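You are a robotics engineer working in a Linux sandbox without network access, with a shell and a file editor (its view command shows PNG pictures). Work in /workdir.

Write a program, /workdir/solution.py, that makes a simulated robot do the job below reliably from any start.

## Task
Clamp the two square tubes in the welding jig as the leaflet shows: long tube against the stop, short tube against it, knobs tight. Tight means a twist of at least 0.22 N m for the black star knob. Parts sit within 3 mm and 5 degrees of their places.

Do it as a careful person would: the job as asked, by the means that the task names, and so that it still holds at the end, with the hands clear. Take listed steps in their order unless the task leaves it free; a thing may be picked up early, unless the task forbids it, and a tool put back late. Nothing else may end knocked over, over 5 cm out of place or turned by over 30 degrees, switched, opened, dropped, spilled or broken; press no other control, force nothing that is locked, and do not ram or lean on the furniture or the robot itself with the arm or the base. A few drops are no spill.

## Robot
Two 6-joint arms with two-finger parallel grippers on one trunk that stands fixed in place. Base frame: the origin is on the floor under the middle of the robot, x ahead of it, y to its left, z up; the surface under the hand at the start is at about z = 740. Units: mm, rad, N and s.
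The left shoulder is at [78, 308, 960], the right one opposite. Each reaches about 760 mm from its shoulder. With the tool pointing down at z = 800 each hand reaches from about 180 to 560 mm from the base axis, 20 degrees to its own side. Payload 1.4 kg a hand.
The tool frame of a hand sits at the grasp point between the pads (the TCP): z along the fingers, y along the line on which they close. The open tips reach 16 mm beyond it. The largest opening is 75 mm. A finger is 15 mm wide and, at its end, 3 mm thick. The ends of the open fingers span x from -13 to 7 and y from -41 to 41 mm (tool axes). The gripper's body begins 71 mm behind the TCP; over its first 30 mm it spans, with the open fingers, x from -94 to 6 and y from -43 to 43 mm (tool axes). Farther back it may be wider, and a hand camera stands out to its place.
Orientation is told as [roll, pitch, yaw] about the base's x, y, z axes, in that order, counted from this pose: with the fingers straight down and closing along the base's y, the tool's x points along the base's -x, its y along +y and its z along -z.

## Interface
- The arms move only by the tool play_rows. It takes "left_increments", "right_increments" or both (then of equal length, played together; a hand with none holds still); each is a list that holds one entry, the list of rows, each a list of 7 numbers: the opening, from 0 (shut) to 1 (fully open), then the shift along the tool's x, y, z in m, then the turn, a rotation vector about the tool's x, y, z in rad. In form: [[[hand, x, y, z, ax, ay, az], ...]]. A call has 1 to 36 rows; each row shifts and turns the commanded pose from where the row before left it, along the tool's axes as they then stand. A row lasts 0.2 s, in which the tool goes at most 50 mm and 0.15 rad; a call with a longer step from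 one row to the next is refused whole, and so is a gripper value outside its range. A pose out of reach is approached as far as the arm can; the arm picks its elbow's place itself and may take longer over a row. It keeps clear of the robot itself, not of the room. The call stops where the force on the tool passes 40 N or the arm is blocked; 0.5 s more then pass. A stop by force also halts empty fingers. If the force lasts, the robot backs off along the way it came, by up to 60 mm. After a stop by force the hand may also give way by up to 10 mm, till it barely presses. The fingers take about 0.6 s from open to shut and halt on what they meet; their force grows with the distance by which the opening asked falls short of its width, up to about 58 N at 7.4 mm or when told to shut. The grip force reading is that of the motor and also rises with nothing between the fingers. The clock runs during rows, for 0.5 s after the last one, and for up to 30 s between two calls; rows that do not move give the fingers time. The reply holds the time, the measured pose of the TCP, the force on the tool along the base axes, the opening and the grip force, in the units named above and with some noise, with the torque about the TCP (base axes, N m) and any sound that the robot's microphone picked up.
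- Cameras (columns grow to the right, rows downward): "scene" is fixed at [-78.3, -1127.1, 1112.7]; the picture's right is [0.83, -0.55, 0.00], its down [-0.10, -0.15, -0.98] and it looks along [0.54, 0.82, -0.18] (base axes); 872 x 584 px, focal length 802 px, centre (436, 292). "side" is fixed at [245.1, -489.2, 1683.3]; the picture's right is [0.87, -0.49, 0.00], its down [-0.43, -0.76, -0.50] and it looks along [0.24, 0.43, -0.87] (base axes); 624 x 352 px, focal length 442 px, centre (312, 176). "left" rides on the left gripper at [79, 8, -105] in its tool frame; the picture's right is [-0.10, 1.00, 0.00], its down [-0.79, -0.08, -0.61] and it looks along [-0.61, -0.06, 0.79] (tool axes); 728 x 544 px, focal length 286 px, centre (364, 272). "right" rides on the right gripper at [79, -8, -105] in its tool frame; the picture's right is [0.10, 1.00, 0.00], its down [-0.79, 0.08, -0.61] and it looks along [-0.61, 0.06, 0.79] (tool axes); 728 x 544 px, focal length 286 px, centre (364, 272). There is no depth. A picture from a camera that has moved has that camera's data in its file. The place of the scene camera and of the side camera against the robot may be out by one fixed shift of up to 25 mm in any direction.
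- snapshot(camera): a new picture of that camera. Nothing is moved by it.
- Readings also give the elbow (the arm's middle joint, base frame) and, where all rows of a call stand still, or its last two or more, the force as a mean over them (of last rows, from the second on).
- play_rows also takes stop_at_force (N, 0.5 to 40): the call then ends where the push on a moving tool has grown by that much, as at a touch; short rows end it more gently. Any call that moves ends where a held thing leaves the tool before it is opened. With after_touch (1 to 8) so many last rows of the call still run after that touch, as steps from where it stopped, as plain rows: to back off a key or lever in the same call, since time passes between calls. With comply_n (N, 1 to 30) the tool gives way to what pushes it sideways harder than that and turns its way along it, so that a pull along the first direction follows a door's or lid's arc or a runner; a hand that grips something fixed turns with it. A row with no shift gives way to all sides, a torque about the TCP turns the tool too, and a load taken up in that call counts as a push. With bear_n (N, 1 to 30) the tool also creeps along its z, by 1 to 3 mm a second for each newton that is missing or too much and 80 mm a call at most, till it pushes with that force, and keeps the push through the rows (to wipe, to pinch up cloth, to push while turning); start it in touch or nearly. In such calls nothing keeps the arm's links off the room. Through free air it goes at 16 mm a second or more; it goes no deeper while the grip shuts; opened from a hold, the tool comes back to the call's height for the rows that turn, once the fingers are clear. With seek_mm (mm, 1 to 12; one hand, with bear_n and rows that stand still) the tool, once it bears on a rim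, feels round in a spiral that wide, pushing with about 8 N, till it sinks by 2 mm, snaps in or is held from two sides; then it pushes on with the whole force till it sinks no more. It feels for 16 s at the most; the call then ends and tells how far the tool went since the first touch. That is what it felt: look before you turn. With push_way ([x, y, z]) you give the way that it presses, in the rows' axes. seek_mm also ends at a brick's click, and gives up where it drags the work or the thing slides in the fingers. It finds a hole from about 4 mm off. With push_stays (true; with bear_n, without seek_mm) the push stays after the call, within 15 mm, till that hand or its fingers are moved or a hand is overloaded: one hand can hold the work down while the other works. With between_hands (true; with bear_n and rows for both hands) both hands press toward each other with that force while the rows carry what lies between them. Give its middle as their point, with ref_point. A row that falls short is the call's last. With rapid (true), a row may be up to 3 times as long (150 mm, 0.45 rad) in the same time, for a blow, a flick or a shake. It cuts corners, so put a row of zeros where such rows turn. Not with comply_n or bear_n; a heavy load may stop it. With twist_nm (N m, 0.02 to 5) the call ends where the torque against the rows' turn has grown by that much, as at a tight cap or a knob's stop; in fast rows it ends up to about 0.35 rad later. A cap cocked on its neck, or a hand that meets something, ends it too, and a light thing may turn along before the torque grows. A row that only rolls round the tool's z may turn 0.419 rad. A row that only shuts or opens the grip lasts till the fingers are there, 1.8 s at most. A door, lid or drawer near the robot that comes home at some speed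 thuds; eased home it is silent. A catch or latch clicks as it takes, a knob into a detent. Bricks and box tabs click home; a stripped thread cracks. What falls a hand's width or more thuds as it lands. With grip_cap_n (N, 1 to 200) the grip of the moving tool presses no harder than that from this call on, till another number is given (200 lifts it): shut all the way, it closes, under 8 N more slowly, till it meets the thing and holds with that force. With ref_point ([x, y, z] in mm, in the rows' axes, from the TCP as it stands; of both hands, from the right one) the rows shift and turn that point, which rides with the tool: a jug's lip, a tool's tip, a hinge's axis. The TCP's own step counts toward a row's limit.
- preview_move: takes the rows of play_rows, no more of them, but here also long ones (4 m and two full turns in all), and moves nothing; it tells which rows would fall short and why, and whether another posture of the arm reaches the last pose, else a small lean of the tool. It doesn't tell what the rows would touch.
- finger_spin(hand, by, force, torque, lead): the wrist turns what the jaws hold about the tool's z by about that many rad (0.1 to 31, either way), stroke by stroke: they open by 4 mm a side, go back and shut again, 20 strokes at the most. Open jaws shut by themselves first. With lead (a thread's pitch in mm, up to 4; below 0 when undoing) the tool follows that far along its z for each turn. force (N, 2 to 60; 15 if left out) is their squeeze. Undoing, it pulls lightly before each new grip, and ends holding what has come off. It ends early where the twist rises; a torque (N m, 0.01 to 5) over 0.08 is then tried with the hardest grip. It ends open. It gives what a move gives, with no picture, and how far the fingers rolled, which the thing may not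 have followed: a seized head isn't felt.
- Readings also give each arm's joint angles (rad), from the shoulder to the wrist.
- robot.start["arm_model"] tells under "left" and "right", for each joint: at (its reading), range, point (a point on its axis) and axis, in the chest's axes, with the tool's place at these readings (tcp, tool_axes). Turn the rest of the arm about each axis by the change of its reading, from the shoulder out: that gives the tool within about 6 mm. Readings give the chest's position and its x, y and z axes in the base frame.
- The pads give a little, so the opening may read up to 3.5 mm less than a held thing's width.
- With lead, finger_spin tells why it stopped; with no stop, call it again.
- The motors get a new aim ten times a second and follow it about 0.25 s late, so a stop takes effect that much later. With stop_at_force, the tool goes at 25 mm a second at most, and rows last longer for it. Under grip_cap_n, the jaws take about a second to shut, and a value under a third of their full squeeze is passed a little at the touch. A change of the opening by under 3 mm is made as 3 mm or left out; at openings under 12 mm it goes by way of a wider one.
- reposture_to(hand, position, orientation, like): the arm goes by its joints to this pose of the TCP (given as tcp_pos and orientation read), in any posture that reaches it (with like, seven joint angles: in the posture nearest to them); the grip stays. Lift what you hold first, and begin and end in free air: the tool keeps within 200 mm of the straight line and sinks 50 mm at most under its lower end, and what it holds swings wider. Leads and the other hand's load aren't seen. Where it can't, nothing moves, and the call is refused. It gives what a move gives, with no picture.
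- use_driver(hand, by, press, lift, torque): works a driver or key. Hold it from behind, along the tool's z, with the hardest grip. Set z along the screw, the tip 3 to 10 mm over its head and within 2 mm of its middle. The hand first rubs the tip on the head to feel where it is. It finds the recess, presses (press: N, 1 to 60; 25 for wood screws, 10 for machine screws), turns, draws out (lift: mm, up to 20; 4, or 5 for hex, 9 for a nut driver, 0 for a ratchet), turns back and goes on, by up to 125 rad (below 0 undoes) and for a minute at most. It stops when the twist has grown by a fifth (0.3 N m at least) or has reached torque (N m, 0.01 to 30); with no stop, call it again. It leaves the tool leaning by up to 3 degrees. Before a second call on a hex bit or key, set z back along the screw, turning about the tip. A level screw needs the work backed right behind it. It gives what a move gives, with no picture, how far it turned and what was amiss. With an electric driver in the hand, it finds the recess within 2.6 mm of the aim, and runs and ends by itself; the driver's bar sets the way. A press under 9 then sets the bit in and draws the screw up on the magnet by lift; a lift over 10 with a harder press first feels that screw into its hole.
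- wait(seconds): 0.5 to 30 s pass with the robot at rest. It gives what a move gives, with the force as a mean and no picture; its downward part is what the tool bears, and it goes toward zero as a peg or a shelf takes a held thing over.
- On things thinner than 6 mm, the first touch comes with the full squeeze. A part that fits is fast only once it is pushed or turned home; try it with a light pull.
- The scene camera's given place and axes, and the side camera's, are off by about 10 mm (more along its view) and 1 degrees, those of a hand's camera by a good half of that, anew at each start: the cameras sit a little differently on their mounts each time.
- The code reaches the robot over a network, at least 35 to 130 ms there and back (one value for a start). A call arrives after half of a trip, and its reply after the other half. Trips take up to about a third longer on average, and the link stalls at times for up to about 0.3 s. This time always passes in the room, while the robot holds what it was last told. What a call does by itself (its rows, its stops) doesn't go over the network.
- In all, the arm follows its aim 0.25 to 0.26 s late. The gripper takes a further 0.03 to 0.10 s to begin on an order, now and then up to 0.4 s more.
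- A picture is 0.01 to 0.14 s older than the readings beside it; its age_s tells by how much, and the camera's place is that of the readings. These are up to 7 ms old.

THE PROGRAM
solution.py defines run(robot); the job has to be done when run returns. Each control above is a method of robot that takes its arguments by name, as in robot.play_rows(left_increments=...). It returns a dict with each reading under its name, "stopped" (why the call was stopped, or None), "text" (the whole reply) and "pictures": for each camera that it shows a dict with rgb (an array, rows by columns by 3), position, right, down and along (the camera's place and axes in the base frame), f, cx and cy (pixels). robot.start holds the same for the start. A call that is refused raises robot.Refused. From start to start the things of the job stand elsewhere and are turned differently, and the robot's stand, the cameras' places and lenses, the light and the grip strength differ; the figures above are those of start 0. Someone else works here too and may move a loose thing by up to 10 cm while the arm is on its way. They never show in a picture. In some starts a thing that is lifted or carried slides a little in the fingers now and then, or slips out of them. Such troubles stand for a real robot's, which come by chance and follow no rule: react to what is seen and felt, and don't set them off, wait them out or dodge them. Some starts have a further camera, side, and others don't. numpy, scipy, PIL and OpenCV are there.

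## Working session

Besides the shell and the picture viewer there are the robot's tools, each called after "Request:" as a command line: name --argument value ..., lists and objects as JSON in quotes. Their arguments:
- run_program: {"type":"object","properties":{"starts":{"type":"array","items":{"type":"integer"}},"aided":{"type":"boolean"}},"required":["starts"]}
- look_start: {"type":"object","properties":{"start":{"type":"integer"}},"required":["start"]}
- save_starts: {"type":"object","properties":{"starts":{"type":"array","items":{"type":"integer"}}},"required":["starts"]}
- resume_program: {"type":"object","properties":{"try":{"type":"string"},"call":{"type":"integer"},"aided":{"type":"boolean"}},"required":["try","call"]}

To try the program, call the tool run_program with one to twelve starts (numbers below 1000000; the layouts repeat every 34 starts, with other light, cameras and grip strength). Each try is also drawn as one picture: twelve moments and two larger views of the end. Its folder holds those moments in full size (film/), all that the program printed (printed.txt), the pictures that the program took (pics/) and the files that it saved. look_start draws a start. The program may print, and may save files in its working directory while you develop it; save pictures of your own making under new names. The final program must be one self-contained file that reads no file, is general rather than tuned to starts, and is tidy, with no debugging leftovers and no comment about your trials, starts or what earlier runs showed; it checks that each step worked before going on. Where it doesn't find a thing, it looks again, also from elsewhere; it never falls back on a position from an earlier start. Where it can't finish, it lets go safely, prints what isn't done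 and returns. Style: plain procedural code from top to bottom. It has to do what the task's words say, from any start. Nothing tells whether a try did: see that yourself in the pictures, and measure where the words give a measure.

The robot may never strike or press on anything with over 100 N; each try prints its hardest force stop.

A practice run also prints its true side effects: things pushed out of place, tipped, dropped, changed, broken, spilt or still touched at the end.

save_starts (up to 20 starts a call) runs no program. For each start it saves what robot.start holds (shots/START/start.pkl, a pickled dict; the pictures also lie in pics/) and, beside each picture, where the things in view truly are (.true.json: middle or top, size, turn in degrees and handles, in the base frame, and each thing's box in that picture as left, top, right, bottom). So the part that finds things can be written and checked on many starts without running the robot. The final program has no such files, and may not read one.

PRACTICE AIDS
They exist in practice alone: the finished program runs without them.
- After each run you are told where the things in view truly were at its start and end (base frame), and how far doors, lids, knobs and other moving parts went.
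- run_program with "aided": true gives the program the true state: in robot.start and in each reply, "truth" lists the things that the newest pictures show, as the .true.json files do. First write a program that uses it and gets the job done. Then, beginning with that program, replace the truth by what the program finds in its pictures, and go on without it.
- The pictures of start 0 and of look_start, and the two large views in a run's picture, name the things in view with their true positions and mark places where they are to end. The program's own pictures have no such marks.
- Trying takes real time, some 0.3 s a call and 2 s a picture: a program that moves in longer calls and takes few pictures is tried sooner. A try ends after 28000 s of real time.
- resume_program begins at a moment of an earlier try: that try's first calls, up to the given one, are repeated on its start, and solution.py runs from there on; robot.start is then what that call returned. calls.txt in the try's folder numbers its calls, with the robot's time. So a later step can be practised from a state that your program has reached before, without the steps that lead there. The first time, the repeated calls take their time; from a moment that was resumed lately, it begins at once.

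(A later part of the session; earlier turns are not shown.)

```bash
cd /workdir && cat src/f_find.py
```

```text
# ---------------------------------------------------------------- finding the things

# For each kind: weights of log red, green and blue that set it off from the wood, the size
# of its patch from above, and the levels at which that patch is looked for.
LOOKS = {"board": (None, (280, 240), (-8,)), "rack": (None, (240, 160), (-8,)),
         "bridge": ((2, -4, 2), (144, 22), (4, 28)), "long tube": ((-3, 0, 3), (200, 25), (-10, 4)),
         "short tube": ((-3, 0, 3), (120, 25), (-10, 4)), "cradle": ((-0.8, 0, 0.8), (22, 22), (-14, 2)),
         "stop": ((1.4, 0, -1.4), (18, 18), (-14, 8)), "knob": ((-1.1, -0.7, 0.6), (26, 26), (-14, -4, 12))}
STOCK = {"board": 1, "rack": 1, "bridge": 1, "cradle": 4, "stop": 1, "long tube": 1, "short tube": 1, "knob": 2}
SLABS, TUBES, PINNED = ("board", "rack"), ("long tube", "short tube"), ("cradle", "stop")
SUPPORTS, ROUND = ("plate",) + SLABS, ("stop", "knob")
GOOD_FIT = 0.64
WORK_LOW, WORK_HIGH = np.array([-290.0, -580.0]), np.array([330.0, 580.0])

# The ways a thing can lie on a level, as turns from upright in degrees.
RESTS = {"board": [(X, 0)], "rack": [(X, 0)], "long tube": [(X, 0)], "short tube": [(X, 0)],
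         "bridge": [(X, 0), (Y, 90), (Y, 180)],
         "cradle": [(X, 0), (X, 52), (X, 90), (Y, 90), (X, 180)],
         "stop": [(X, 0), (X, 90), (X, 180)],
         "knob": [(X, 0), (X, 68), (X, 90), (X, 180)]}


def top_view(views, z, low, high, step):
    """The median colour over the views at each place of a level, and where enough views tell it."""
    places = np.stack(np.meshgrid(np.arange(low[0], high[0], step), np.arange(low[1], high[1], step), [z],
                                  indexing="ij"), -1)[:, :, 0].astype(np.float32)
    layers, counts = [], 0
    for view in views:
        flat, valid = flatten(view, z, low, high, step)
        distance = np.linalg.norm(places - view.camera[:3, 3].astype(np.float32), axis=-1)
        valid &= distance < min(500, 2.1 * (view.camera[2, 3] - z))
        layers.append(np.where(valid[..., None], flat, 255).astype(np.uint8))
        counts = counts + valid
    ordered = np.sort(layers, axis=0)
    middle = [np.take_along_axis(ordered, np.maximum(k, 0)[None, ..., None], 0)[0] for k in ((counts - 1) // 2, counts // 2)]
    return np.mean(middle, axis=0).astype(np.uint8), counts >= 2


def patch_kernel(patch, angle, step, border):
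    """A filter for the mean within a rectangle, less the mean in a border around it if it has one."""
    reach = int((np.hypot(*patch) / 2 + 2 * border) / step)
    offsets = np.stack(np.meshgrid(*[np.arange(-reach, reach + 1) * step] * 2, indexing="ij"), -1)
    outside = (np.abs(offsets @ turn(Z, angle)[:2, :2]) - np.array(patch) / 2).max(-1)
    inner, outer = outside < 0, (outside > border) & (outside < 2 * border)
    return (inner / inner.sum() - 0.7 * outer / max(outer.sum(), 1)).astype(np.float32)


def rims(colours):
    """A picture whose sum over a patch counts the patch's rim where it is lighter than the outside."""
    slopes = np.array(np.gradient(cv2.GaussianBlur(np.log(colours[..., 1] + np.float32(12)), (0, 0), 1.2)))
    slopes /= np.hypot(*slopes) + 0.06
    return -np.gradient(slopes[0], axis=0) - np.gradient(slopes[1], axis=1)


def likely_places(cell, kind, top_views, low, step):
    """Places and headings where a patch of the kind's colour lies, the clearest first."""
    weights, patch, levels = LOOKS[kind]
    taken = np.zeros(top_views(levels[0])[1].shape, np.uint8)
    for thing in cell.things:
        if thing.kind not in SUPPORTS and kind not in SLABS:
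            cells = ((carry(thing.pose, SHAPES[thing.kind].corners)[:, :2] - low) / step).round().astype(np.int32)
            cv2.fillConvexPoly(taken, cv2.convexHull(cells[:, ::-1]), 1)
    open_ground = cv2.dilate(taken, np.ones((7, 7))) == 0
    responses, angles = [], np.arange(0, PI, 2 * DEG) if max(patch) > 50 else [0.0]
    for z in levels:
        colours, valid = top_views(z)
        if kind in SLABS:
            tint, border = 20 * rims(colours), 0
        else:
            contrast = np.log((colours + np.float32(12)) / (cv2.medianBlur(colours, 41) + np.float32(12)))
            tint, border = np.log1p(np.maximum(contrast @ np.float32(weights), 0)), 10
        responses.append([cv2.filter2D(tint * (valid & open_ground), -1, patch_kernel(patch, angle, step, border))
                          for angle in angles])
    responses = np.max(responses, axis=0)
    response = responses.max(0)
    rows, columns = np.nonzero((response == cv2.dilate(response, np.ones((9, 9)))) & (response > 0.12))
    order = np.argsort(-response[rows, columns])
    return [(low + step * np.array([i, j]), angles[responses[:, i, j].argmax()]) for i, j in zip(rows[order], columns[order])]


def distance_from(thing, place):
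    """How far a place lies outside the thing's footprint; below zero within it."""
    outline = cv2.convexHull(carry(thing.pose, SHAPES[thing.kind].corners)[:, :2].astype(np.float32))
    return -cv2.pointPolygonTest(outline, (float(place[0]), float(place[1])), True)


def top_of(support):
    return carry(support.pose, SLAB * Z * (support.kind in SLABS))[2]


def resting_axes(kind, angle):
    """The ways in which a thing can lie on a level, and whether its own z then stands plumb."""
    for axis, degrees in RESTS[kind]:
        if max(LOOKS[kind][1]) > 50:
            headings = angle + np.array([-3, 0, 3]) * DEG - PI / 2 * (kind == "bridge")
            headings = np.r_[headings, headings + PI] if degrees == 90 else headings
        elif degrees % 180 == 0:
            headings = {"cradle": np.arange(0, 180, 12), "stop": [0], "knob": [0, 15, 30, 45]}[kind] * np.array(DEG)
        else:
            headings = np.arange(0, 360, 15) * DEG
        for axes in spins(2, headings) @ turn(axis, degrees * DEG):
            yield axes, degrees % 180 == 0


def set_on(kind, axes, place, level):
    """The pose of a thing with its middle over a place and its lowest corner on a level."""
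    model = SHAPES[kind]
    return frame([*(place[:2] - (axes @ model.middle)[:2]), level - (model.corners @ axes[2]).min()], axes)


def resting_poses(cell, kind, place, angle):
    """The poses in which a thing could lie, stick in a hole or lean on an edge at about this place."""
    radius = SHAPES[kind].radius
    supports = [(thing, distance_from(thing, place)) for thing in cell.things
                if thing.kind in SUPPORTS and kind not in SLABS]
    tops = [top_of(thing) for thing, distance in supports if distance < 8]
    levels = tops + [BENCH] * all(distance > -8 for _, distance in supports)
    hinges = []
    for support, distance in supports:
        if abs(distance) < radius and kind not in PINNED:
            outward = max((sign * support.pose[:3, axis] for axis in (0, 1) for sign in (-1, 1)),
                          key=lambda way: place @ way[:2] - (carry(support.pose, SHAPES[support.kind].corners) @ way).max())
            hinges.append(np.cross(Z, outward))
    poses = []
    for axes, level in resting_axes(kind, angle):
        poses += [set_on(kind, axes, place, z) for z in levels]
        if level and kind in PINNED and axes[2, 2] > 0:
            poses += [frame([*place, z], axes) for z in tops]
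        for hinge, lean in itertools.product(hinges * level, np.array([6, 10, 14, 19, 25]) * DEG):
            poses.append(set_on(kind, turn(hinge, lean) @ axes, place, BENCH))
            if kind in TUBES:
                poses.append(set_on(kind, turn(np.sign(hinge @ axes[:, 1]) * axes[:, 1], lean) @ axes, place, BENCH))
    return poses


def edge_field(view, middle, radius):
    """Around a place in a picture, the clarity of edges as vectors at twice their angle."""
    pixel, depth = project(view, middle)
    scale = view.focal / depth
    half = int(min(1.6 * radius * scale, 700)) + 12
    corner = np.round(pixel) - half
    crop = cv2.warpAffine(view.image, np.c_[np.eye(2), -corner], (2 * half, 2 * half), borderMode=cv2.BORDER_REPLICATE)
    roots = cv2.GaussianBlur(np.sqrt(crop + np.float32(50)), (0, 0), 0.7)
    across, down = (cv2.Sobel(roots, -1, *order, scale=0.25) for order in ((1, 0), (0, 1)))
    energy = (across ** 2 + down ** 2).mean(2)
    field = np.dstack([(across ** 2 - down ** 2).mean(2), 2 * (across * down).mean(2)]) / (energy[..., None] + 0.4)
    return cv2.GaussianBlur(field, (0, 0), 1.1 * scale), corner


def search(views, model, poses, reach, others):
    """The poses, each shifted on the level to where the edges suit it best, the best first."""
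    steps = np.arange(-reach, reach + 1, 2.0)
    shifts = np.stack(np.meshgrid(steps, steps, [0]), -1).reshape(-1, 3)
    fields = [edge_field(view, carry(poses[0], model.middle), model.radius + 2 * reach) for view in views]
    ranked = []
    for pose in poses:
        total, count = np.zeros(len(shifts)), 0
        for view, (field, corner) in zip(views, fields):
            edges = visible_edges(view, model, pose, others)
            edges = edges[::len(edges) // 70 + 1]
            if len(edges):
                points = carry(pose, edges[:, :3])
                along = unit(project(view, points + 0.1 * edges[:, 3:6] @ pose[:3, :3].T)[0] - project(view, points)[0])
                wanted = np.c_[along[:, 1] ** 2 - along[:, 0] ** 2, -2 * along[:, 0] * along[:, 1]]
                total += (sample(field, project(view, points + shifts[:, None])[0] - corner) * wanted).sum((1, 2))
                count += len(edges)
        ranked.append((total.max() / (count + 30), shifted(pose, shifts[total.argmax()])))
    return [pose for _, pose in sorted(ranked, key=lambda entry: -entry[0])]


def best_views(views, place, others, count):
    """The views that show a place largest, and from different sides."""
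    probes = place + np.array([[0, 0, 0], [12, 0, 0], [-12, 0, 0], [0, 12, 0], [0, -12, 0]])
    left = [view for view in views if in_sight(view, probes, others).sum() >= 4]
    chosen = []
    while left and len(chosen) < count:
        sights = np.array([view.camera[:3, 3] - place for view in left])
        novelty = np.min([np.linalg.norm(unit(sights) - other, axis=1) for other in
                          [-Z] + [unit(view.camera[:3, 3] - place) for view in chosen]], axis=0)
        chosen.append(left.pop(np.argmax(np.minimum(novelty + 0.1, 0.7) * np.abs(sights[:, 2]) ** 0.5 / np.sum(sights ** 2, axis=1))))
    return chosen


def tint_of(views, kind, pose, others):
    """How much more of the kind's colour the views show on a pose than around it."""
    model, weights = SHAPES[kind], np.array(LOOKS[kind][0])
    inner = carry(pose, model.core)
    ring = circle(max(LOOKS[kind][1]) / 2 + 22, inner[:, 2].min(), carry(pose, model.middle))
    differences = [0.0]
    for view in views:
        on, off = (points[in_sight(view, points, others)] for points in (inner, ring))
        if len(on) and len(off):
            on, off = (np.log(sample(view.image, project(view, points)[0][None])[0] + 12) @ weights for points in (on, off))
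            differences.append(np.mean(on) - np.median(off))
    return float(np.median(differences[1:] or differences))


def rest_leeway(kind):
    return leeway((6, 6, 0.7), (0.3, 0.3, 4)) if kind in SLABS else leeway((4, 4, 2), (5, 5, 10))


def grounded(cell, kind, pose):
    """The pose raised or lowered by the little that it takes to rest on the bench, on a slab or in a hole."""
    heights = height_map(cell, 0, [thing for thing in cell.things if thing.kind not in SUPPORTS or kind in SLABS])
    gaps = [clearance(heights, pose[None], points)[0] for points in (SHAPES[kind].edges[:, :3], np.zeros((1, 3)))]
    gap = gaps[1] if kind in PINNED and slope(pose) < 0.2 and gaps[0] < -10 else gaps[0]
    return shifted(pose, -gap * Z) if abs(gap) < 7 and kind not in SLABS else pose


def identify(cell, views, kind, place, angle):
    """The thing of this kind that lies at about a place, or None where the views don't bear it out."""
    model, large = SHAPES[kind], max(LOOKS[kind][1]) > 50
    for _ in range(2):
        chosen = best_views(views, np.r_[place, 25], [], 8 if large else 5)
        if len(chosen) < 2:
            return None
        guesses = search(chosen, model, resting_poses(cell, kind, place, angle), 16, cell.things)[:8]
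        fit = best_of(fit_pose(chosen, model, guess, rest_leeway(kind), cell.things, (3, 2, 2, 1.5, 1, 1)) for guess in guesses)
        if large:
            guess = search(chosen, model, [fit.pose], 24, cell.things)[0]
            fit = best_of([fit, fit_pose(chosen, model, guess, rest_leeway(kind), cell.things, (3, 2, 2, 1.5, 1, 1))])
        tint = 1.0 if kind in SLABS else tint_of(chosen, kind, fit.pose, cell.things)
        log("   cand", kind, place, "score", fit.score, fit.count, "tint", tint, carry(fit.pose, model.middle), slope(fit.pose) / DEG)  #DBG
        if fit.score > GOOD_FIT and tint > 0.25:
            return Record(kind=kind, pose=grounded(cell, kind, fit.pose), halo=-1.0 if kind in SLABS else 1.5, placed=False)
        if fit.score < 0.4 or tint < 0.25:
            break
        place = carry(fit.pose, model.middle)[:2]
    return None


def detect(cell, views, low=WORK_LOW, high=WORK_HIGH):
    """Add the things that are still missing, as far as these views show them."""
    step = 2.5
    top_views = functools.lru_cache(lambda z: top_view(views, z, low, high, step))

    def is_free(kind, place):
        return all(distance_from(thing, place) > 2 for thing in cell.things if thing.kind not in SUPPORTS or kind in SLABS)

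    for kind in STOCK:
        misses = 0
        for place, angle in likely_places(cell, kind, top_views, low, step) if missing(cell, kind) else []:
            if missing(cell, kind) and misses < 8 and is_free(kind, place):
                thing = identify(cell, views, kind, place, angle)
                if thing and is_free(kind, carry(thing.pose, SHAPES[kind].middle)):
                    cell.things.append(thing)
                else:
                    misses += 1


def missing(cell, kind):
    return STOCK[kind] - sum(thing.kind == kind for thing in cell.things)
```

```bash
cd /workdir && cat src/g_plan.py
```

```text
# ---------------------------------------------------------------- choosing grips

# Where a kind can be pinched: the point between the pads, the axis they close along, the width
# there, and the drawback of that grip.
PINCHES = {"cradle": [((0, 0, 15), Y, 38, 0), ((0, 16, 15), X, 22, 0.8)],
           "stop": [((0, 0, 23), X, 23, 0), ((0, 0, 13), X, 23, 0.1), ((0, 0, 30), X, 23, 0.6)],
           "knob": [((0, 0, 21), Y, 31.5, 0), ((0, 0, 21), X, 35.4, 0.4)],
           "long tube": [((x, 0, 0), Y, 25, (x / 50) ** 2) for x in (0, 20, 40, 60, 85)],
           "short tube": [((x, 0, 0), Y, 25, (x / 50) ** 2) for x in (0, 3, 20, 45)],
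           "bridge": [((0, y, 37), X, 22, y / 50) for y in (0, 24)] + [((0, 68.25, 8), Y, 7.5, 8)]}
# How far the fingertips may reach past that point, with the drawback.
DEPTHS = {"cradle": [(10, 0), (6, 0.3), (3, 0.8)], "stop": [(10, 0), (6, 0.3), (3, 0.8)],
          "knob": [(9, 0), (5, 0.3), (2, 0.8)], "bridge": [(9, 0), (2, 0.2)],
          "long tube": [(5, 0), (0, 0.3), (-4, 0.8)], "short tube": [(5, 0), (0, 0.3), (-4, 0.8)]}
STATION_RESTS = {"cradle": [(Y, 90)], "stop": [(X, 90)], "knob": [(X, 0), (X, 90)]}
FINGERTIP, PADS = 16.0, 9 * Z
FINGER_ROOM = 6.0
REGRIP_COST = 3.0
TUBE_GAP = 7.0


@functools.lru_cache
def grips_of(kind):
    """All grips of a kind: the tool's pose in the thing's frame, the pinched point, the width and the drawback."""
    grips = []
    for (point, axis, width, drawback), side, (depth, shallow) in itertools.product(PINCHES[kind], (1, -1), DEPTHS[kind]):
        upright = np.c_[np.cross(side * axis, -Z), side * axis, -Z]
        for axes in upright @ spins(1, np.arange(0, 360, 6 if kind in TUBES else 4) * DEG):
            tool = frame(point + axes @ [1, 0, depth - FINGERTIP], axes)
            hand = carry(tool, hand_points(width + 2 * FINGER_ROOM))
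            if not any(((hand @ body.planes[:, :3].T + body.planes[:, 3]).max(1) < 3).any() for body in SHAPES[kind].solids):
                grips.append((tool, (FINGERTIP - depth) * Z, width, drawback + shallow))
    return Record(**dict(zip(("tools", "pinches", "widths", "drawbacks"), map(np.array, zip(*grips)))))


def likenesses(kind, lean=0):
    """Turns that leave a thing looking the same, or a tube nearly so, with their drawbacks."""
    if kind not in TUBES:
        return [(spun(Z, angle * DEG), 0) for angle in range(0, 360, {"stop": 15, "knob": 60}.get(kind, 180))]
    leans = [degrees for degrees in (0, 3, -3, 6, -6, 9, -9) if abs(degrees) <= lean]
    return [(spun(X, (quarter + degrees) * DEG) @ spun(Z, half), abs(degrees) / 5)
            for quarter in (0, 90, 180, 270) for degrees in leans for half in (0, PI)]


def sunk(heights, kind, poses):
    """How far a thing has to rise from each pose to be free."""
    return np.maximum(-clearance(heights, poses, SHAPES[kind].edges[::2, :3]), 0)


def posture_costs(arm, heights, tools, rises, width):
    """How awkward each pose of the tool is; infinite where it can't be taken, or not risen from."""
    joints, good = solve(arm, tools)
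    risen, free = solve(arm, shifted(tools[good], np.outer(rises[good], Z)))
    good[good] = free
    tools, joints = tools[good], np.stack([joints[good], risen[free]])
    gaps = clearance(heights, tools, np.vstack([hand_points(width + 2 * FINGER_ROOM), hand_points(width)]))
    gaps = np.minimum(gaps, np.minimum(*[body_gap(arm.hand, stage) for stage in joints]) / 4)
    spare = np.minimum(joints - JOINT_LOW, JOINT_HIGH - joints).min(0)
    costs = np.full(len(good), np.inf)
    costs[good] = (2 * (1 + tools[:, 2, 2]) + 4 * tools[:, 2, 1] ** 2 + 2 * np.exp(-spare / 0.15).sum(1)
                   + np.where(gaps > 0.8, 3 / np.maximum(gaps, 0.8) ** 1.5, np.inf))
    return costs


def grip_costs(arm, heights, kind, poses, grips, alikes):
    """For each pose of a thing and each grip: the cost, and the pose of the tool."""
    rises = sunk(heights, kind, poses) + 5
    costs = np.full((len(poses), len(grips.tools)), np.inf)
    tools = np.zeros(costs.shape + (4, 4), np.float32)
    for likeness, drawback in alikes:
        alike = poses @ likeness
        ups = np.einsum("pi,gij->pgj", alike[:, 2, :3], grips.tools[:, :3, :3])
        handy = (ups[..., 2] < -0.3) & (np.abs(ups[..., 1]) < 0.66)
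        for width in np.unique(grips.widths):
            rows, columns = np.nonzero(handy & (grips.widths == width))
            if len(rows):
                tried = alike[rows] @ grips.tools[columns]
                new = posture_costs(arm, heights, tried, rises[rows], width) + drawback + grips.drawbacks[columns] / 2
                better = new < costs[rows, columns]
                rows, columns = rows[better], columns[better]
                costs[rows, columns], tools[rows, columns] = new[better], tried[better]
    return costs, tools


def goal_costs(arm, heights, kind, goal, grips):
    """For each grip the cost and the tool's pose at the goal, where a knob may point any way."""
    costs, tools = grip_costs(arm, heights, kind, goal[None], grips, likenesses("stop" if kind == "knob" else kind, 9))
    return costs[0], tools[0].astype(float)


def pick_costs(arm, heights, thing, grips):
    """For each grip the cost and the tool's pose. Far off, the tool may lean and right the thing as it shuts."""
    costs, tools = grip_costs(arm, heights, thing.kind, thing.pose[None], grips, likenesses(thing.kind))
    for degrees in np.outer([8, 16, 22, 27, 30, 33, 36, 39], [1, -1]).ravel() if costs.min() > 3 else ():
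        axes = turn(X, degrees * DEG)
        leans = frames(grips.pinches - (grips.pinches + abs(degrees) / 10 * Z) @ axes.T, axes)
        leaned = Record(tools=grips.tools @ leans, widths=grips.widths + abs(degrees) // 4, drawbacks=2 * grips.drawbacks)
        new, tried = grip_costs(arm, heights, thing.kind, thing.pose[None], leaned, likenesses(thing.kind))
        better = new + abs(degrees) / 4 < costs
        costs[better], tools[better] = new[better] + abs(degrees) / 4, tried[better]
    return costs[0], tools[0].astype(float)


def way_stations(cell, thing, count=200):
    """Poses in which a thing can be set down for another grip, with their drawbacks."""
    kind, draw = thing.kind, cell.random.uniform
    heights = height_map(cell, 12, [thing])
    floor = cv2.erode(heights, np.ones((21, 21)))
    rests = [turn(axis, degrees * DEG) for axis, degrees in STATION_RESTS.get(kind, [(X, 0)])]
    if all(size(rest[2] - thing.lay[2]) > 0.3 for rest in rests) and kind not in TUBES:
        rests.append(thing.lay)
    stations = []
    if kind in PINNED:
        holes = [hole for hole in HOLES if heights[tuple(map_cells(hole))] < 1]
        stations = [(spun(Z, angle, hole), 0) for hole in holes for angle in np.arange(0, PI, PI / 6 if kind == "cradle" else PI)]
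    for attempt in range(30 * count):
        rest, place = rests[attempt % len(rests)], np.array([draw(-170, 170), draw(-420, 420)])
        pose = set_on(kind, turn(Z, draw(-PI, PI)) @ rest, place, heights[tuple(map_cells(place))])
        under = tuple(map_cells(carry(pose, SHAPES[kind].edges[::4, :3])).T)
        if heights[under].max() - floor[under].min() < 1.5 and heights[under].max() < -4:
            stations.append((pose, float(kind in PINNED or slope(pose) > 0.3) + size(place) / 600))
            if len(stations) >= count:
                break
    return tuple(map(np.array, zip(*stations)))


def plan_transfer(cell, thing, goal, variety):
    """The first stage of the cheapest way to the goal: the arm, its grip and where it puts the thing."""
    kind, grips, heights = thing.kind, grips_of(thing.kind), height_map(cell, 4, [thing])
    thing.lay = thing.pose[:3, :3]
    picks, tools = map(np.array, zip(*[pick_costs(arm, heights, thing, grips) for arm in cell.arms]))
    picks += [[0.3 * (arm is not cell.working)] for arm in cell.arms] + variety * cell.random.random(picks.shape)
    direct, arrivals = map(np.array, zip(*[goal_costs(arm, heights, kind, goal, grips) for arm in cell.arms]))
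    onward = direct
    if np.isfinite(picks.min() + direct.min()) and (picks + direct).min() > picks.min() + direct.min() + REGRIP_COST:
        stations, drawbacks = way_stations(cell, thing)
        halts, stays = map(np.array, zip(*[grip_costs(arm, heights, kind, stations, grips, likenesses(kind)) for arm in cell.arms]))
        for _ in range(4):
            remaining = (halts + onward[:, None]).min((0, 2)) + drawbacks + REGRIP_COST
            onward = np.minimum(direct, (halts + remaining[:, None]).min(1))
    totals = picks + onward
    hand, grip = np.unravel_index(totals.argmin(), totals.shape)
    plan = Record(thing=thing, arm=cell.arms[hand], cost=totals[hand, grip], direct=direct[hand, grip] <= onward[hand, grip],
                  tool=tools[hand, grip], grip=inverse(grips.tools[grip]), width=grips.widths[grip])
    arrival = arrivals[hand, grip] if plan.direct else stays[hand, (halts[hand, :, grip] + remaining).argmin(), grip]
    plan.target = arrival @ plan.grip
    return plan


def plan_shove(cell, tube, goal):
    """The arm, and its poses before and at the touch, to push a tube home with the shut fingers."""
    way, end = goal[:3, 0], carry(goal, SHAPES[tube.kind].corners[:, 0].min() * X)
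    yaws, pitches, rolls = np.meshgrid(np.arange(0, 360, 10), np.arange(-60, 41, 10), np.arange(-20, 21, 10))
    axes = spins(2, yaws.ravel() * DEG) @ spins(1, pitches.ravel() * DEG) @ spins(0, rolls.ravel() * DEG) @ TOOL_DOWN
    axes = axes[np.abs(axes[:, :, 2] @ way + 0.1) < 0.2]
    fingers = carry_all(frames(-FINGERTIP * axes[:, :, 2], axes), hand_points(0))
    lead = np.where(fingers[..., 2] < 13, fingers @ way, 0).max(1)
    touches = frames(end - FINGERTIP * axes[:, :, 2] - np.outer(lead, way), axes)
    starts, rises = shifted(touches, -(TUBE_GAP + 12) * way), np.full(len(axes), 30)
    heights = height_map(cell, 4, [tube])
    costs = np.array([lead / 5 + sum(posture_costs(arm, heights, tools, rises, 0) for tools in (starts, touches))
                      + 2 * (arm is not cell.working) for arm in cell.arms])
    hand, best = np.unravel_index(costs.argmin(), costs.shape)
    return Record(arm=cell.arms[hand], cost=costs[hand, best], start=starts[best], touch=touches[best])


def plan_strokes(cell, knob, goal):
    """The arm, the grip and the range of angles for long and easy strokes that screw a knob down."""
    grips, heights = grips_of("knob"), height_map(cell, 4, [knob])
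    turned = goal @ frames(np.zeros(3), spins(2, -np.arange(36) * 10 * DEG))
    plans = []
    for arm in cell.arms:
        costs = grip_costs(arm, heights, "knob", turned, grips, [(np.eye(4), 0)])[0]
        sums = np.cumsum([np.roll(costs, -steps, 0) for steps in range(19)], axis=0)
        for steps in (18, 12, 6, 4):
            totals = sums[steps] / (steps + 1) + 12 / steps + 0.3 * (arm is not cell.working)
            start, grip = np.unravel_index(totals.argmin(), totals.shape)
            plans.append(Record(cost=totals[start, grip], arm=arm, tool=grips.tools[grip],
                                start=10.0 * start, end=10.0 * (start + steps)))
    return min(plans, key=lambda plan: plan.cost)
```

```bash
cd /workdir && cat src/e_move.py src/d_calib.py
```

```text
# ---------------------------------------------------------------- keeping clear

MAP_LOW, MAP_STEP, MAP_SIZE = np.array([-600.0, -900.0]), 2.0, (600, 900)


def map_cells(points):
    return np.clip(((points[..., :2] - MAP_LOW) / MAP_STEP).round().astype(int), 0, np.array(MAP_SIZE) - 1)


def height_map(cell, margin, without=()):
    """How high things stand at each place, each widened by the margin."""
    bodies = [carry(thing.pose, body.corners) for thing in cell.things if thing not in without
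              for body in SHAPES[thing.kind].solids]
    bodies.append(carry(cell.arms[0].base, BEAM.corners))
    heights = np.full(MAP_SIZE, BENCH, np.float32)
    for corners in sorted(bodies, key=lambda corners: corners[:, 2].max()):
        outline = cv2.convexHull(map_cells(corners)[:, ::-1].astype(np.int32))
        cv2.fillConvexPoly(heights, outline, float(corners[:, 2].max()))
    reach = round(margin / MAP_STEP)
    return np.maximum(cv2.dilate(heights, (disc(reach, reach) > 0).astype(np.uint8)), cell.ground)


def clearance(heights, poses, points):
    """For each pose, how far its lowest point stays above the map."""
    gaps = np.empty(len(poses))
    for start in range(0, len(poses), 500):
        placed = carry_all(poses[start:start + 500], points)
        cells = map_cells(placed)
        gaps[start:start + 500] = (placed[..., 2] - heights[cells[..., 0], cells[..., 1]]).min(1)
    return gaps


def outline_of(arm):
    """Points on the hand and on what it holds, in the tool frame."""
    points = hand_points(round(max(arm.width, arm.opening)))
    if arm.held:
        points = np.vstack([points, carry(arm.grip, SHAPES[arm.held.kind].edges[::3, :3])])
    return points


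def eased(arm, poses):
    """Readings for the poses, each leaned about its TCP by as little as puts it in reach."""
    leans = np.repeat(np.r_[np.arange(0, 10, 0.25), np.arange(10, 50.0)], 2) * np.tile([-DEG, DEG], 80)
    outward = poses[:, :3, 3] - carry(arm.base, shoulder(arm.hand))
    facing = spins(2, np.arctan2(outward[:, 1], outward[:, 0]))[:, None]
    axes = facing @ spins(1, leans) @ np.swapaxes(facing, 2, 3) @ poses[:, None, :3, :3]
    joints, reachable = solve(arm, frames(poses[:, None, :3, 3], axes))
    rows, first = np.arange(len(poses)), reachable.argmax(1)
    return joints[rows, first], reachable[rows, first]


def straight(start, end, step):
    """Poses on the way from start to end, without the start."""
    change = difference(end, start, np.zeros(3))
    count = int(np.ceil(max(size(change[:3]), 200 * size(change[3:]), 1e-3) / step))
    return np.array([nudged(start, change * k / count, start[:3, 3]) for k in range(1, count + 1)])


def divided(hand, waypoints, pace):
    """A path through the waypoints in joint space, in steps that one row can take."""
    path = [waypoints[0]]
    for end in waypoints[1:]:
        for count in range(1, 200):
            piece = np.linspace(path[-1], end, count + 1)
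            steps = rows_between(forward(hand, piece))
            if max(np.linalg.norm(steps[:, :3], axis=1).max() / 0.048,
                   np.linalg.norm(steps[:, 3:], axis=1).max() / 0.145) < pace:
                break
        path += list(piece[1:])


def rows_between(poses):
    steps = np.linalg.inv(poses[:-1]) @ poses[1:]
    return np.c_[steps[:, :3, 3] / 1000, rotation_vector(steps[:, :3, :3])]


def rising(arm, joints, rise):
    """Waypoints straight up from these readings, as far as the arm gets."""
    lifts = np.outer(np.arange(20, rise + 1, 20), Z)
    if not len(lifts):
        return [joints]
    path, reachable = eased(arm, shifted(true_tool(arm, joints), lifts))
    return [joints, *path[np.cumprod(reachable) > 0]]


def route(cell, arm, goal, margin=14):
    """Waypoints to the goal that go up, across and down as far as the things between ask for."""
    heights, points = height_map(cell, margin, [arm.held]), outline_of(arm)
    best, widest = None, -np.inf
    for out, back in sorted(itertools.product((0, 40, 80, 140), repeat=2), key=sum):
        ascent, descent = rising(arm, arm.joints, out), rising(arm, goal, back)[::-1]
        for arch in (0, 0.2, 0.4):
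            across = [ascent[-1], descent[0]]
            if arch:
                across.insert(1, np.mean(across, axis=0) - [0, arch, 0, 0, 0, 0])
            path = divided(arm.hand, across, 0.5)
            gap = min(clearance(heights, true_tool(arm, path), points).min(), body_gap(arm.hand, path).min() + 8)
            if gap > widest + 2:
                best, widest = ascent[:-1] + across + descent[1:], gap
            if gap > 16:
                return best
    if widest < 0 and margin > 4:
        return route(cell, arm, goal, 4)
    if widest < 0:
        raise Trouble("no free way for the %s arm" % arm.hand)
    return best


# ---------------------------------------------------------------- moving

def note(arm, reply):
    """Take in the readings of a reply."""
    axes = Rotation.from_euler("xyz", reply[arm.hand + "_orientation"]).as_matrix() @ TOOL_DOWN
    arm.joints = refined(arm.hand, joints_read(arm.hand, reply), frame(reply[arm.hand + "_tcp_pos"], axes))
    arm.width = reply[arm.hand + "_gripper_width"]
    arm.force = np.array(reply[arm.hand + "_wrist_force"])
    arm.reply = reply
    return reply


def play(arm, aims, **options):
    """Lead the arm through commanded poses in the base frame. Tells whether it went all the way."""
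    steps = rows_between(np.array([arm.aim, *aims]))
    rows = np.c_[np.full(len(steps), arm.opening / FULL_OPENING), steps].tolist()
    for start in range(0, len(rows), 36):
        reply = note(arm, arm.robot.play_rows(**{arm.hand + "_increments": [rows[start:start + 36]]}, **options))
        if reply["stopped"] or "short" in reply["text"]:
            log("  stopped:", reply["stopped"], [line for line in reply["text"].split("\n") if "short" in line])  #DBG
            arm.aim, arm.aim_known = forward(arm.hand, arm.joints), False
            return False
    arm.aim = aims[-1]
    return True


def follow(arm, waypoints, pace=1.0, free=True, **options):
    """Go through readings, commanding ahead of them by what the joints' friction holds back.

    What is left over at the end of a move through free air is made up for in the next ones.
    """
    path = np.array([arm.joints, *waypoints])
    commands = [backward(arm.hand, arm.aim)]
    for before, after in zip(path, path[1:]):
        arm.sense = np.where(np.abs(after - before) > 1e-3, np.sign(after - before), arm.sense)
        commands.append(after + FRICTION_LAG * arm.sense)
    aims = list(forward(arm.hand, divided(arm.hand, commands, pace)[1:]))
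    if not play(arm, aims + aims[-1:] * 2, **options):
        return False
    if free:
        arm.aim = forward(arm.hand, commands[-1] + (0.4 if arm.aim_known else 1) * (arm.joints - path[-1]))
        arm.aim_known = True
    return True


def tool_of(arm):
    return true_tool(arm, arm.joints, arm.sense)


def glide(arm, tool, pace=0.4, **options):
    """Move the tool on a straight line."""
    joints, reachable = eased(arm, straight(tool_of(arm), tool, 18))
    if not reachable[0]:
        raise Trouble("the %s arm is at the end of its reach" % arm.hand)
    return follow(arm, joints[np.cumprod(reachable) > 0], pace, **options)


def set_fingers(arm, opening):
    arm.opening = min(opening, FULL_OPENING)
    play(arm, [arm.aim] * 2)


def travel(cell, arm, goal):
    for _ in range(3):
        if follow(arm, route(cell, arm, goal)[1:], 0.7 if arm.held else 1.0) and np.abs(arm.joints - goal).max() < 0.1:
            return
    raise Trouble("the %s arm is held up" % arm.hand)


def travel_above(cell, arm, tool, height):
    joints, reachable = eased(arm, shifted(tool, height * Z)[None])
    if not reachable[0]:
        raise Trouble("a place is out of the %s arm's reach" % arm.hand)
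    travel(cell, arm, joints[0])


def park(cell, arm):
    travel(cell, arm, backward(arm.hand, frame([250, 490 * SIDE[arm.hand], 990], TOOL_DOWN)))


def take_turn(cell, arm):
    """Get the other arm out of the way."""
    if cell.working not in (None, arm):
        park(cell, cell.working)
    cell.working = arm


def look(cell, arm):
    view = make_view(arm, arm.robot.snapshot(camera=arm.hand)["pictures"][arm.hand])
    cell.views.append(view)
    return view


def look_from(cell, arm, joints):
    """Take a picture from this posture, or from as near to it as the arm gets."""
    with contextlib.suppress(Trouble):
        travel(cell, arm, joints)
    return look(cell, arm)


def viewpoints(cell, arm, target, near, far, steep):
    """Free postures that show the target ahead of the fingers, and the directions it is seen from."""
    count, draw = 2500, cell.random.uniform
    axes = spins(2, draw(-PI, PI, count)) @ spins(1, draw(-1.1, 0.7, count)) @ spins(0, draw(-0.7, 0.7, count)) @ TOOL_DOWN
    mount = camera_mount(arm.hand, arm.flaws)
    sight = unit(np.c_[draw(-0.25, 0.25, count), draw(-0.55, -0.35, count), np.ones(count)]) @ mount[:3, :3].T
    offsets = mount[:3, 3] + sight * draw(near, far, (count, 1))
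    poses = frames(target - np.einsum("nij,nj->ni", axes, offsets), axes)
    directions = -np.einsum("nij,nj->ni", axes, sight)
    joints, good = solve(arm, poses)
    good &= (directions[:, 2] > steep) & (joints[:, 2] > JOINT_LOW[2] + 0.08) & (body_gap(arm.hand, joints) > 20)
    good[good] = clearance(height_map(cell, 24), poses[good], hand_points(FULL_OPENING)[::2]) > 24
    if good.sum() < 5 and far < 600:
        return viewpoints(cell, arm, target, near, far + 50, steep - 0.05)
    if not good.any():
        raise Trouble("the %s hand can't get a view" % arm.hand)
    return joints[good], directions[good]


def lock_on_plate(cell, arm):
    """Find the plate and set the arm's base frame by it."""
    target, reach = np.zeros(3), 240
    for attempt in range(10):
        joints, directions = viewpoints(cell, arm, target, 300, 360, 0.8)
        view = look_from(cell, arm, joints[np.argmax(directions[:, 2] - 0.1 * np.abs(joints - arm.joints).max(1))])
        fit = find_plate(view, target, reach)
        log("plate", arm.hand, fit.score, fit.count, fit.pose[:3, 3])  #DBG
        if fit.score < 0.55 or fit.count < 150:
            target, reach = np.r_[cell.random.uniform(-1, 1, 2) * [100, 200], 0], 240
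            continue
        arm.base = spun(Z, -heading(fit.pose)) @ frame(-fit.pose[:3, 3] * [1, 1, 0]) @ arm.base
        if size(fit.pose[:2, 3]) < 35 and abs(heading(fit.pose)) < 0.2 and fit.score > 0.7:
            return
        target, reach = np.zeros(3), 120
    raise Trouble("the jig's plate is not to be seen")


def gauge_arm(cell, arm):
    """Look at the plate from postures that differ widely, and calibrate the arm."""
    joints, directions = viewpoints(cell, arm, np.zeros(3), 190, 330, 0.6)
    spaced = np.c_[joints * [2, 1, 1, 1, 1.5, 0.8], directions]
    chosen = [directions[:, 2].argmax()]
    while len(chosen) < 20:
        chosen.append(np.linalg.norm(spaced[:, None] - spaced[chosen], axis=2).min(1).argmax())
    while chosen and len(arm.sightings) < 12:
        wanted = chosen[:12 - len(arm.sightings)]
        nearest = min(wanted, key=lambda k: np.abs(joints[k] - arm.joints).max())
        chosen.remove(nearest)
        view = look_from(cell, arm, joints[nearest])
        fit = find_plate(view, np.zeros(3), 30)
        if fit.score > 0.6 and fit.count > 150 and abs(heading(fit.pose)) < 0.3:
            sight_plate(arm, view, fit)
            calibrate(arm)
        log("gauge", arm.hand, fit.score, fit.count, fit.pose[:3, 3])  #DBG
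    if len(arm.sightings) < 6:
        raise Trouble("the %s arm can't be calibrated on the plate" % arm.hand)
    log("flaws", arm.misfit, arm.flaws[:3], arm.flaws[3:21] / DEG, arm.flaws[21:24], arm.flaws[24:] / DEG)  #DBG


def set_up(robot):
    fixtures = [Record(kind=kind, pose=np.eye(4), halo=halo, placed=True) for kind, halo in (("plate", 0), ("leaflet", -60))]
    cell = Record(arms=[], things=fixtures, views=[], ground=STUD_TOP + 10, working=None, last_seen={},
                  random=np.random.default_rng(0))
    for hand in HANDS:
        arm = Record(robot=robot, hand=hand, base=frame([-465, -80, BENCH - 740]), flaws=USUAL_FLAWS.copy(),
                     sightings=[], sense=np.zeros(6), opening=FULL_OPENING, held=None, grip=None, aim_known=False)
        note(arm, robot.start)
        arm.aim = forward(hand, arm.joints)
        cell.arms.append(arm)
    return cell


def look_at(cell, arm, target, near, far, count, steep=0.6):
    """Take pictures of a place from directions that differ."""
    joints, directions = viewpoints(cell, arm, target, near, far, steep)
    taken, views = [], []
    for _ in range(count):
        novelty = np.min([np.linalg.norm(directions - other, axis=1) for other in taken + [-Z]], axis=0)
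        merit = np.minimum(novelty, 0.75) + 0.4 * directions[:, 2] - 0.1 * np.abs(joints - arm.joints).max(1)
        choice = merit.argmax()
        taken.append(directions[choice])
        views.append(look_from(cell, arm, joints[choice]))
    return views


# ---------------------------------------------------------------- the plate as each arm's gauge

def flatten(view, z, low, high, step):
    """The picture as seen from straight above at one level, and where it is valid."""
    grid = np.meshgrid(np.arange(low[0], high[0], step), np.arange(low[1], high[1], step), [z], indexing="ij")
    pixels, depth = project(view, np.stack(grid, -1)[:, :, 0])
    pixels = np.where(depth[..., None] > 20, pixels, -10).astype(np.float32)
    valid = cv2.remap(view.clear.astype(np.uint8), pixels[..., 0], pixels[..., 1], cv2.INTER_NEAREST) > 0
    return sample(view.image, pixels), valid


def disc(radius, reach):
    offsets = np.arange(-reach, reach + 1)
    inside = np.clip(radius + 0.5 - np.hypot(*np.meshgrid(offsets, offsets)), 0, 1)
    return (inside / inside.sum()).astype(np.float32)


def find_plate(view, middle, reach):
    """The plate's pose from its grid of dark holes, searched within reach of a place."""
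    step, low = 2.0, middle[:2] - reach - 140
    flat, valid = flatten(view, middle[2], low, middle[:2] + reach + 140, step)
    grey = np.log(flat.max(2) + 8)
    angles = np.arange(12) * PI / 6
    around = np.stack([np.roll(cv2.blur(grey, (2, 2)), (round(7 * np.cos(a)), round(7 * np.sin(a))), (0, 1))
                       for a in angles])
    darker = np.sort(around, axis=0)[2] - cv2.filter2D(grey, -1, disc(2.5, 3))
    holes = np.clip(darker / 0.4, 0, 1) * cv2.erode(valid.astype(np.uint8), np.ones((9, 9)))
    holes = cv2.blur(cv2.dilate(holes.astype(np.float32), np.ones((2, 2))), (3, 3))
    rows, columns = holes.shape
    found = []
    for angle, scale in itertools.product(np.arange(-90, 90, 3) * DEG, (0.9, 0.95, 1, 1.05, 1.1)):
        spots = 70 + np.round(HOLES @ turn(Z, angle).T * scale / step).astype(int)
        votes = sum(holes[i:rows - 140 + i, j:columns - 140 + j] for i, j, _ in spots)
        peak = np.unravel_index(votes.argmax(), votes.shape)
        found.append((votes.max(), angle, scale, np.r_[low + step * (np.array(peak) + 70), middle[2]]))
    eye, plate = view.camera[:3, 3], SHAPES["plate"]
    guesses = [frame(middle)] + [spun(Z, angle, eye + (place - eye) / scale)
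                                 for _, angle, scale, place in sorted(found, key=lambda entry: -entry[0])[:4]]
    best = best_of(fit_pose([view], plate, guess, leeway(20, 6), (), (4, 4, 3, 3, 2, 2, 1), 0) for guess in guesses)
    best = best_of(fit_pose([view], plate, best.pose @ spun(Z, half, hole), leeway(5, 2), (), (2, 1), 0)
                   for half in (0, PI) for hole in HOLES)
    return fit_pose([view], plate, best.pose, leeway(5, 2), slack=0)


def sight_plate(arm, view, fit):
    """Keep a view of the plate as evidence of the arm's flaws."""
    weight = fit.weight @ np.linalg.inv(np.eye(6) + np.linalg.inv(leeway(0.3, 0.08)) @ fit.weight)
    values, vectors = np.linalg.eigh((weight + weight.T) / 2)
    arm.sightings.append(Record(joints=view.joints, sense=view.sense, camera=inverse(fit.pose) @ view.camera,
                                gauge=np.sqrt(np.maximum(values, 0))[:, None] * vectors.T))


def calibrate(arm):
    """Fit the arm's flaws to all its sightings of the plate."""
    joints, senses, cameras, gauges = (np.array([getattr(sighting, name) for sighting in arm.sightings])
                                       for name in ("joints", "sense", "camera", "gauge"))
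    plates, pivot = np.linalg.inv(cameras), SHAPES["plate"].middle

    def misfits(scaled):
        flaws = USUAL_FLAWS + scaled * FLAW_SPREADS
        seen = true_tool(arm, joints, senses, flaws) @ camera_mount(arm.hand, flaws) @ plates
        changes = np.c_[seen[:, :3, :3] @ pivot + seen[:, :3, 3] - pivot, rotation_vector(seen[:, :3, :3])]
        errors = np.einsum("nij,nj->ni", gauges, changes)
        return np.r_[(errors / (1 + (errors ** 2).sum(1, keepdims=True) / 20) ** 0.4).ravel(), scaled]

    best = least_squares(misfits, (arm.flaws - USUAL_FLAWS) / FLAW_SPREADS, method="lm", max_nfev=600)
    arm.flaws = USUAL_FLAWS + best.x * FLAW_SPREADS
    arm.misfit = float(np.sqrt(np.mean(best.fun[:-len(best.x)] ** 2)))


def make_view(arm, picture):
    """A picture with the true pose of its camera."""
    reported = frame(picture["position"], orthonormal([picture[name] for name in ("right", "down", "along")]))
    joints = refined(arm.hand, arm.joints, reported @ inverse(camera_mount(arm.hand)))
    tool = true_tool(arm, joints, arm.sense)
    view = Record(image=picture["rgb"], focal=picture["f"], centre=np.array([picture["cx"], picture["cy"]]) - 0.5,
                  camera=tool @ camera_mount(arm.hand, arm.flaws), tool=tool, joints=joints, sense=arm.sense,
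                  hand=hand_solids(arm.width), held=[], arm=arm)
    covered = np.zeros(view.image.shape[:2], np.uint8)
    for body in view.hand:
        pixels = project(view, carry(tool, body.corners))[0]
        cv2.fillConvexPoly(covered, cv2.convexHull(np.clip(pixels, -2e3, 2e3).round().astype(np.int32)), 1)
    view.clear = cv2.dilate(covered, np.ones((15, 15))) == 0
    return view
```

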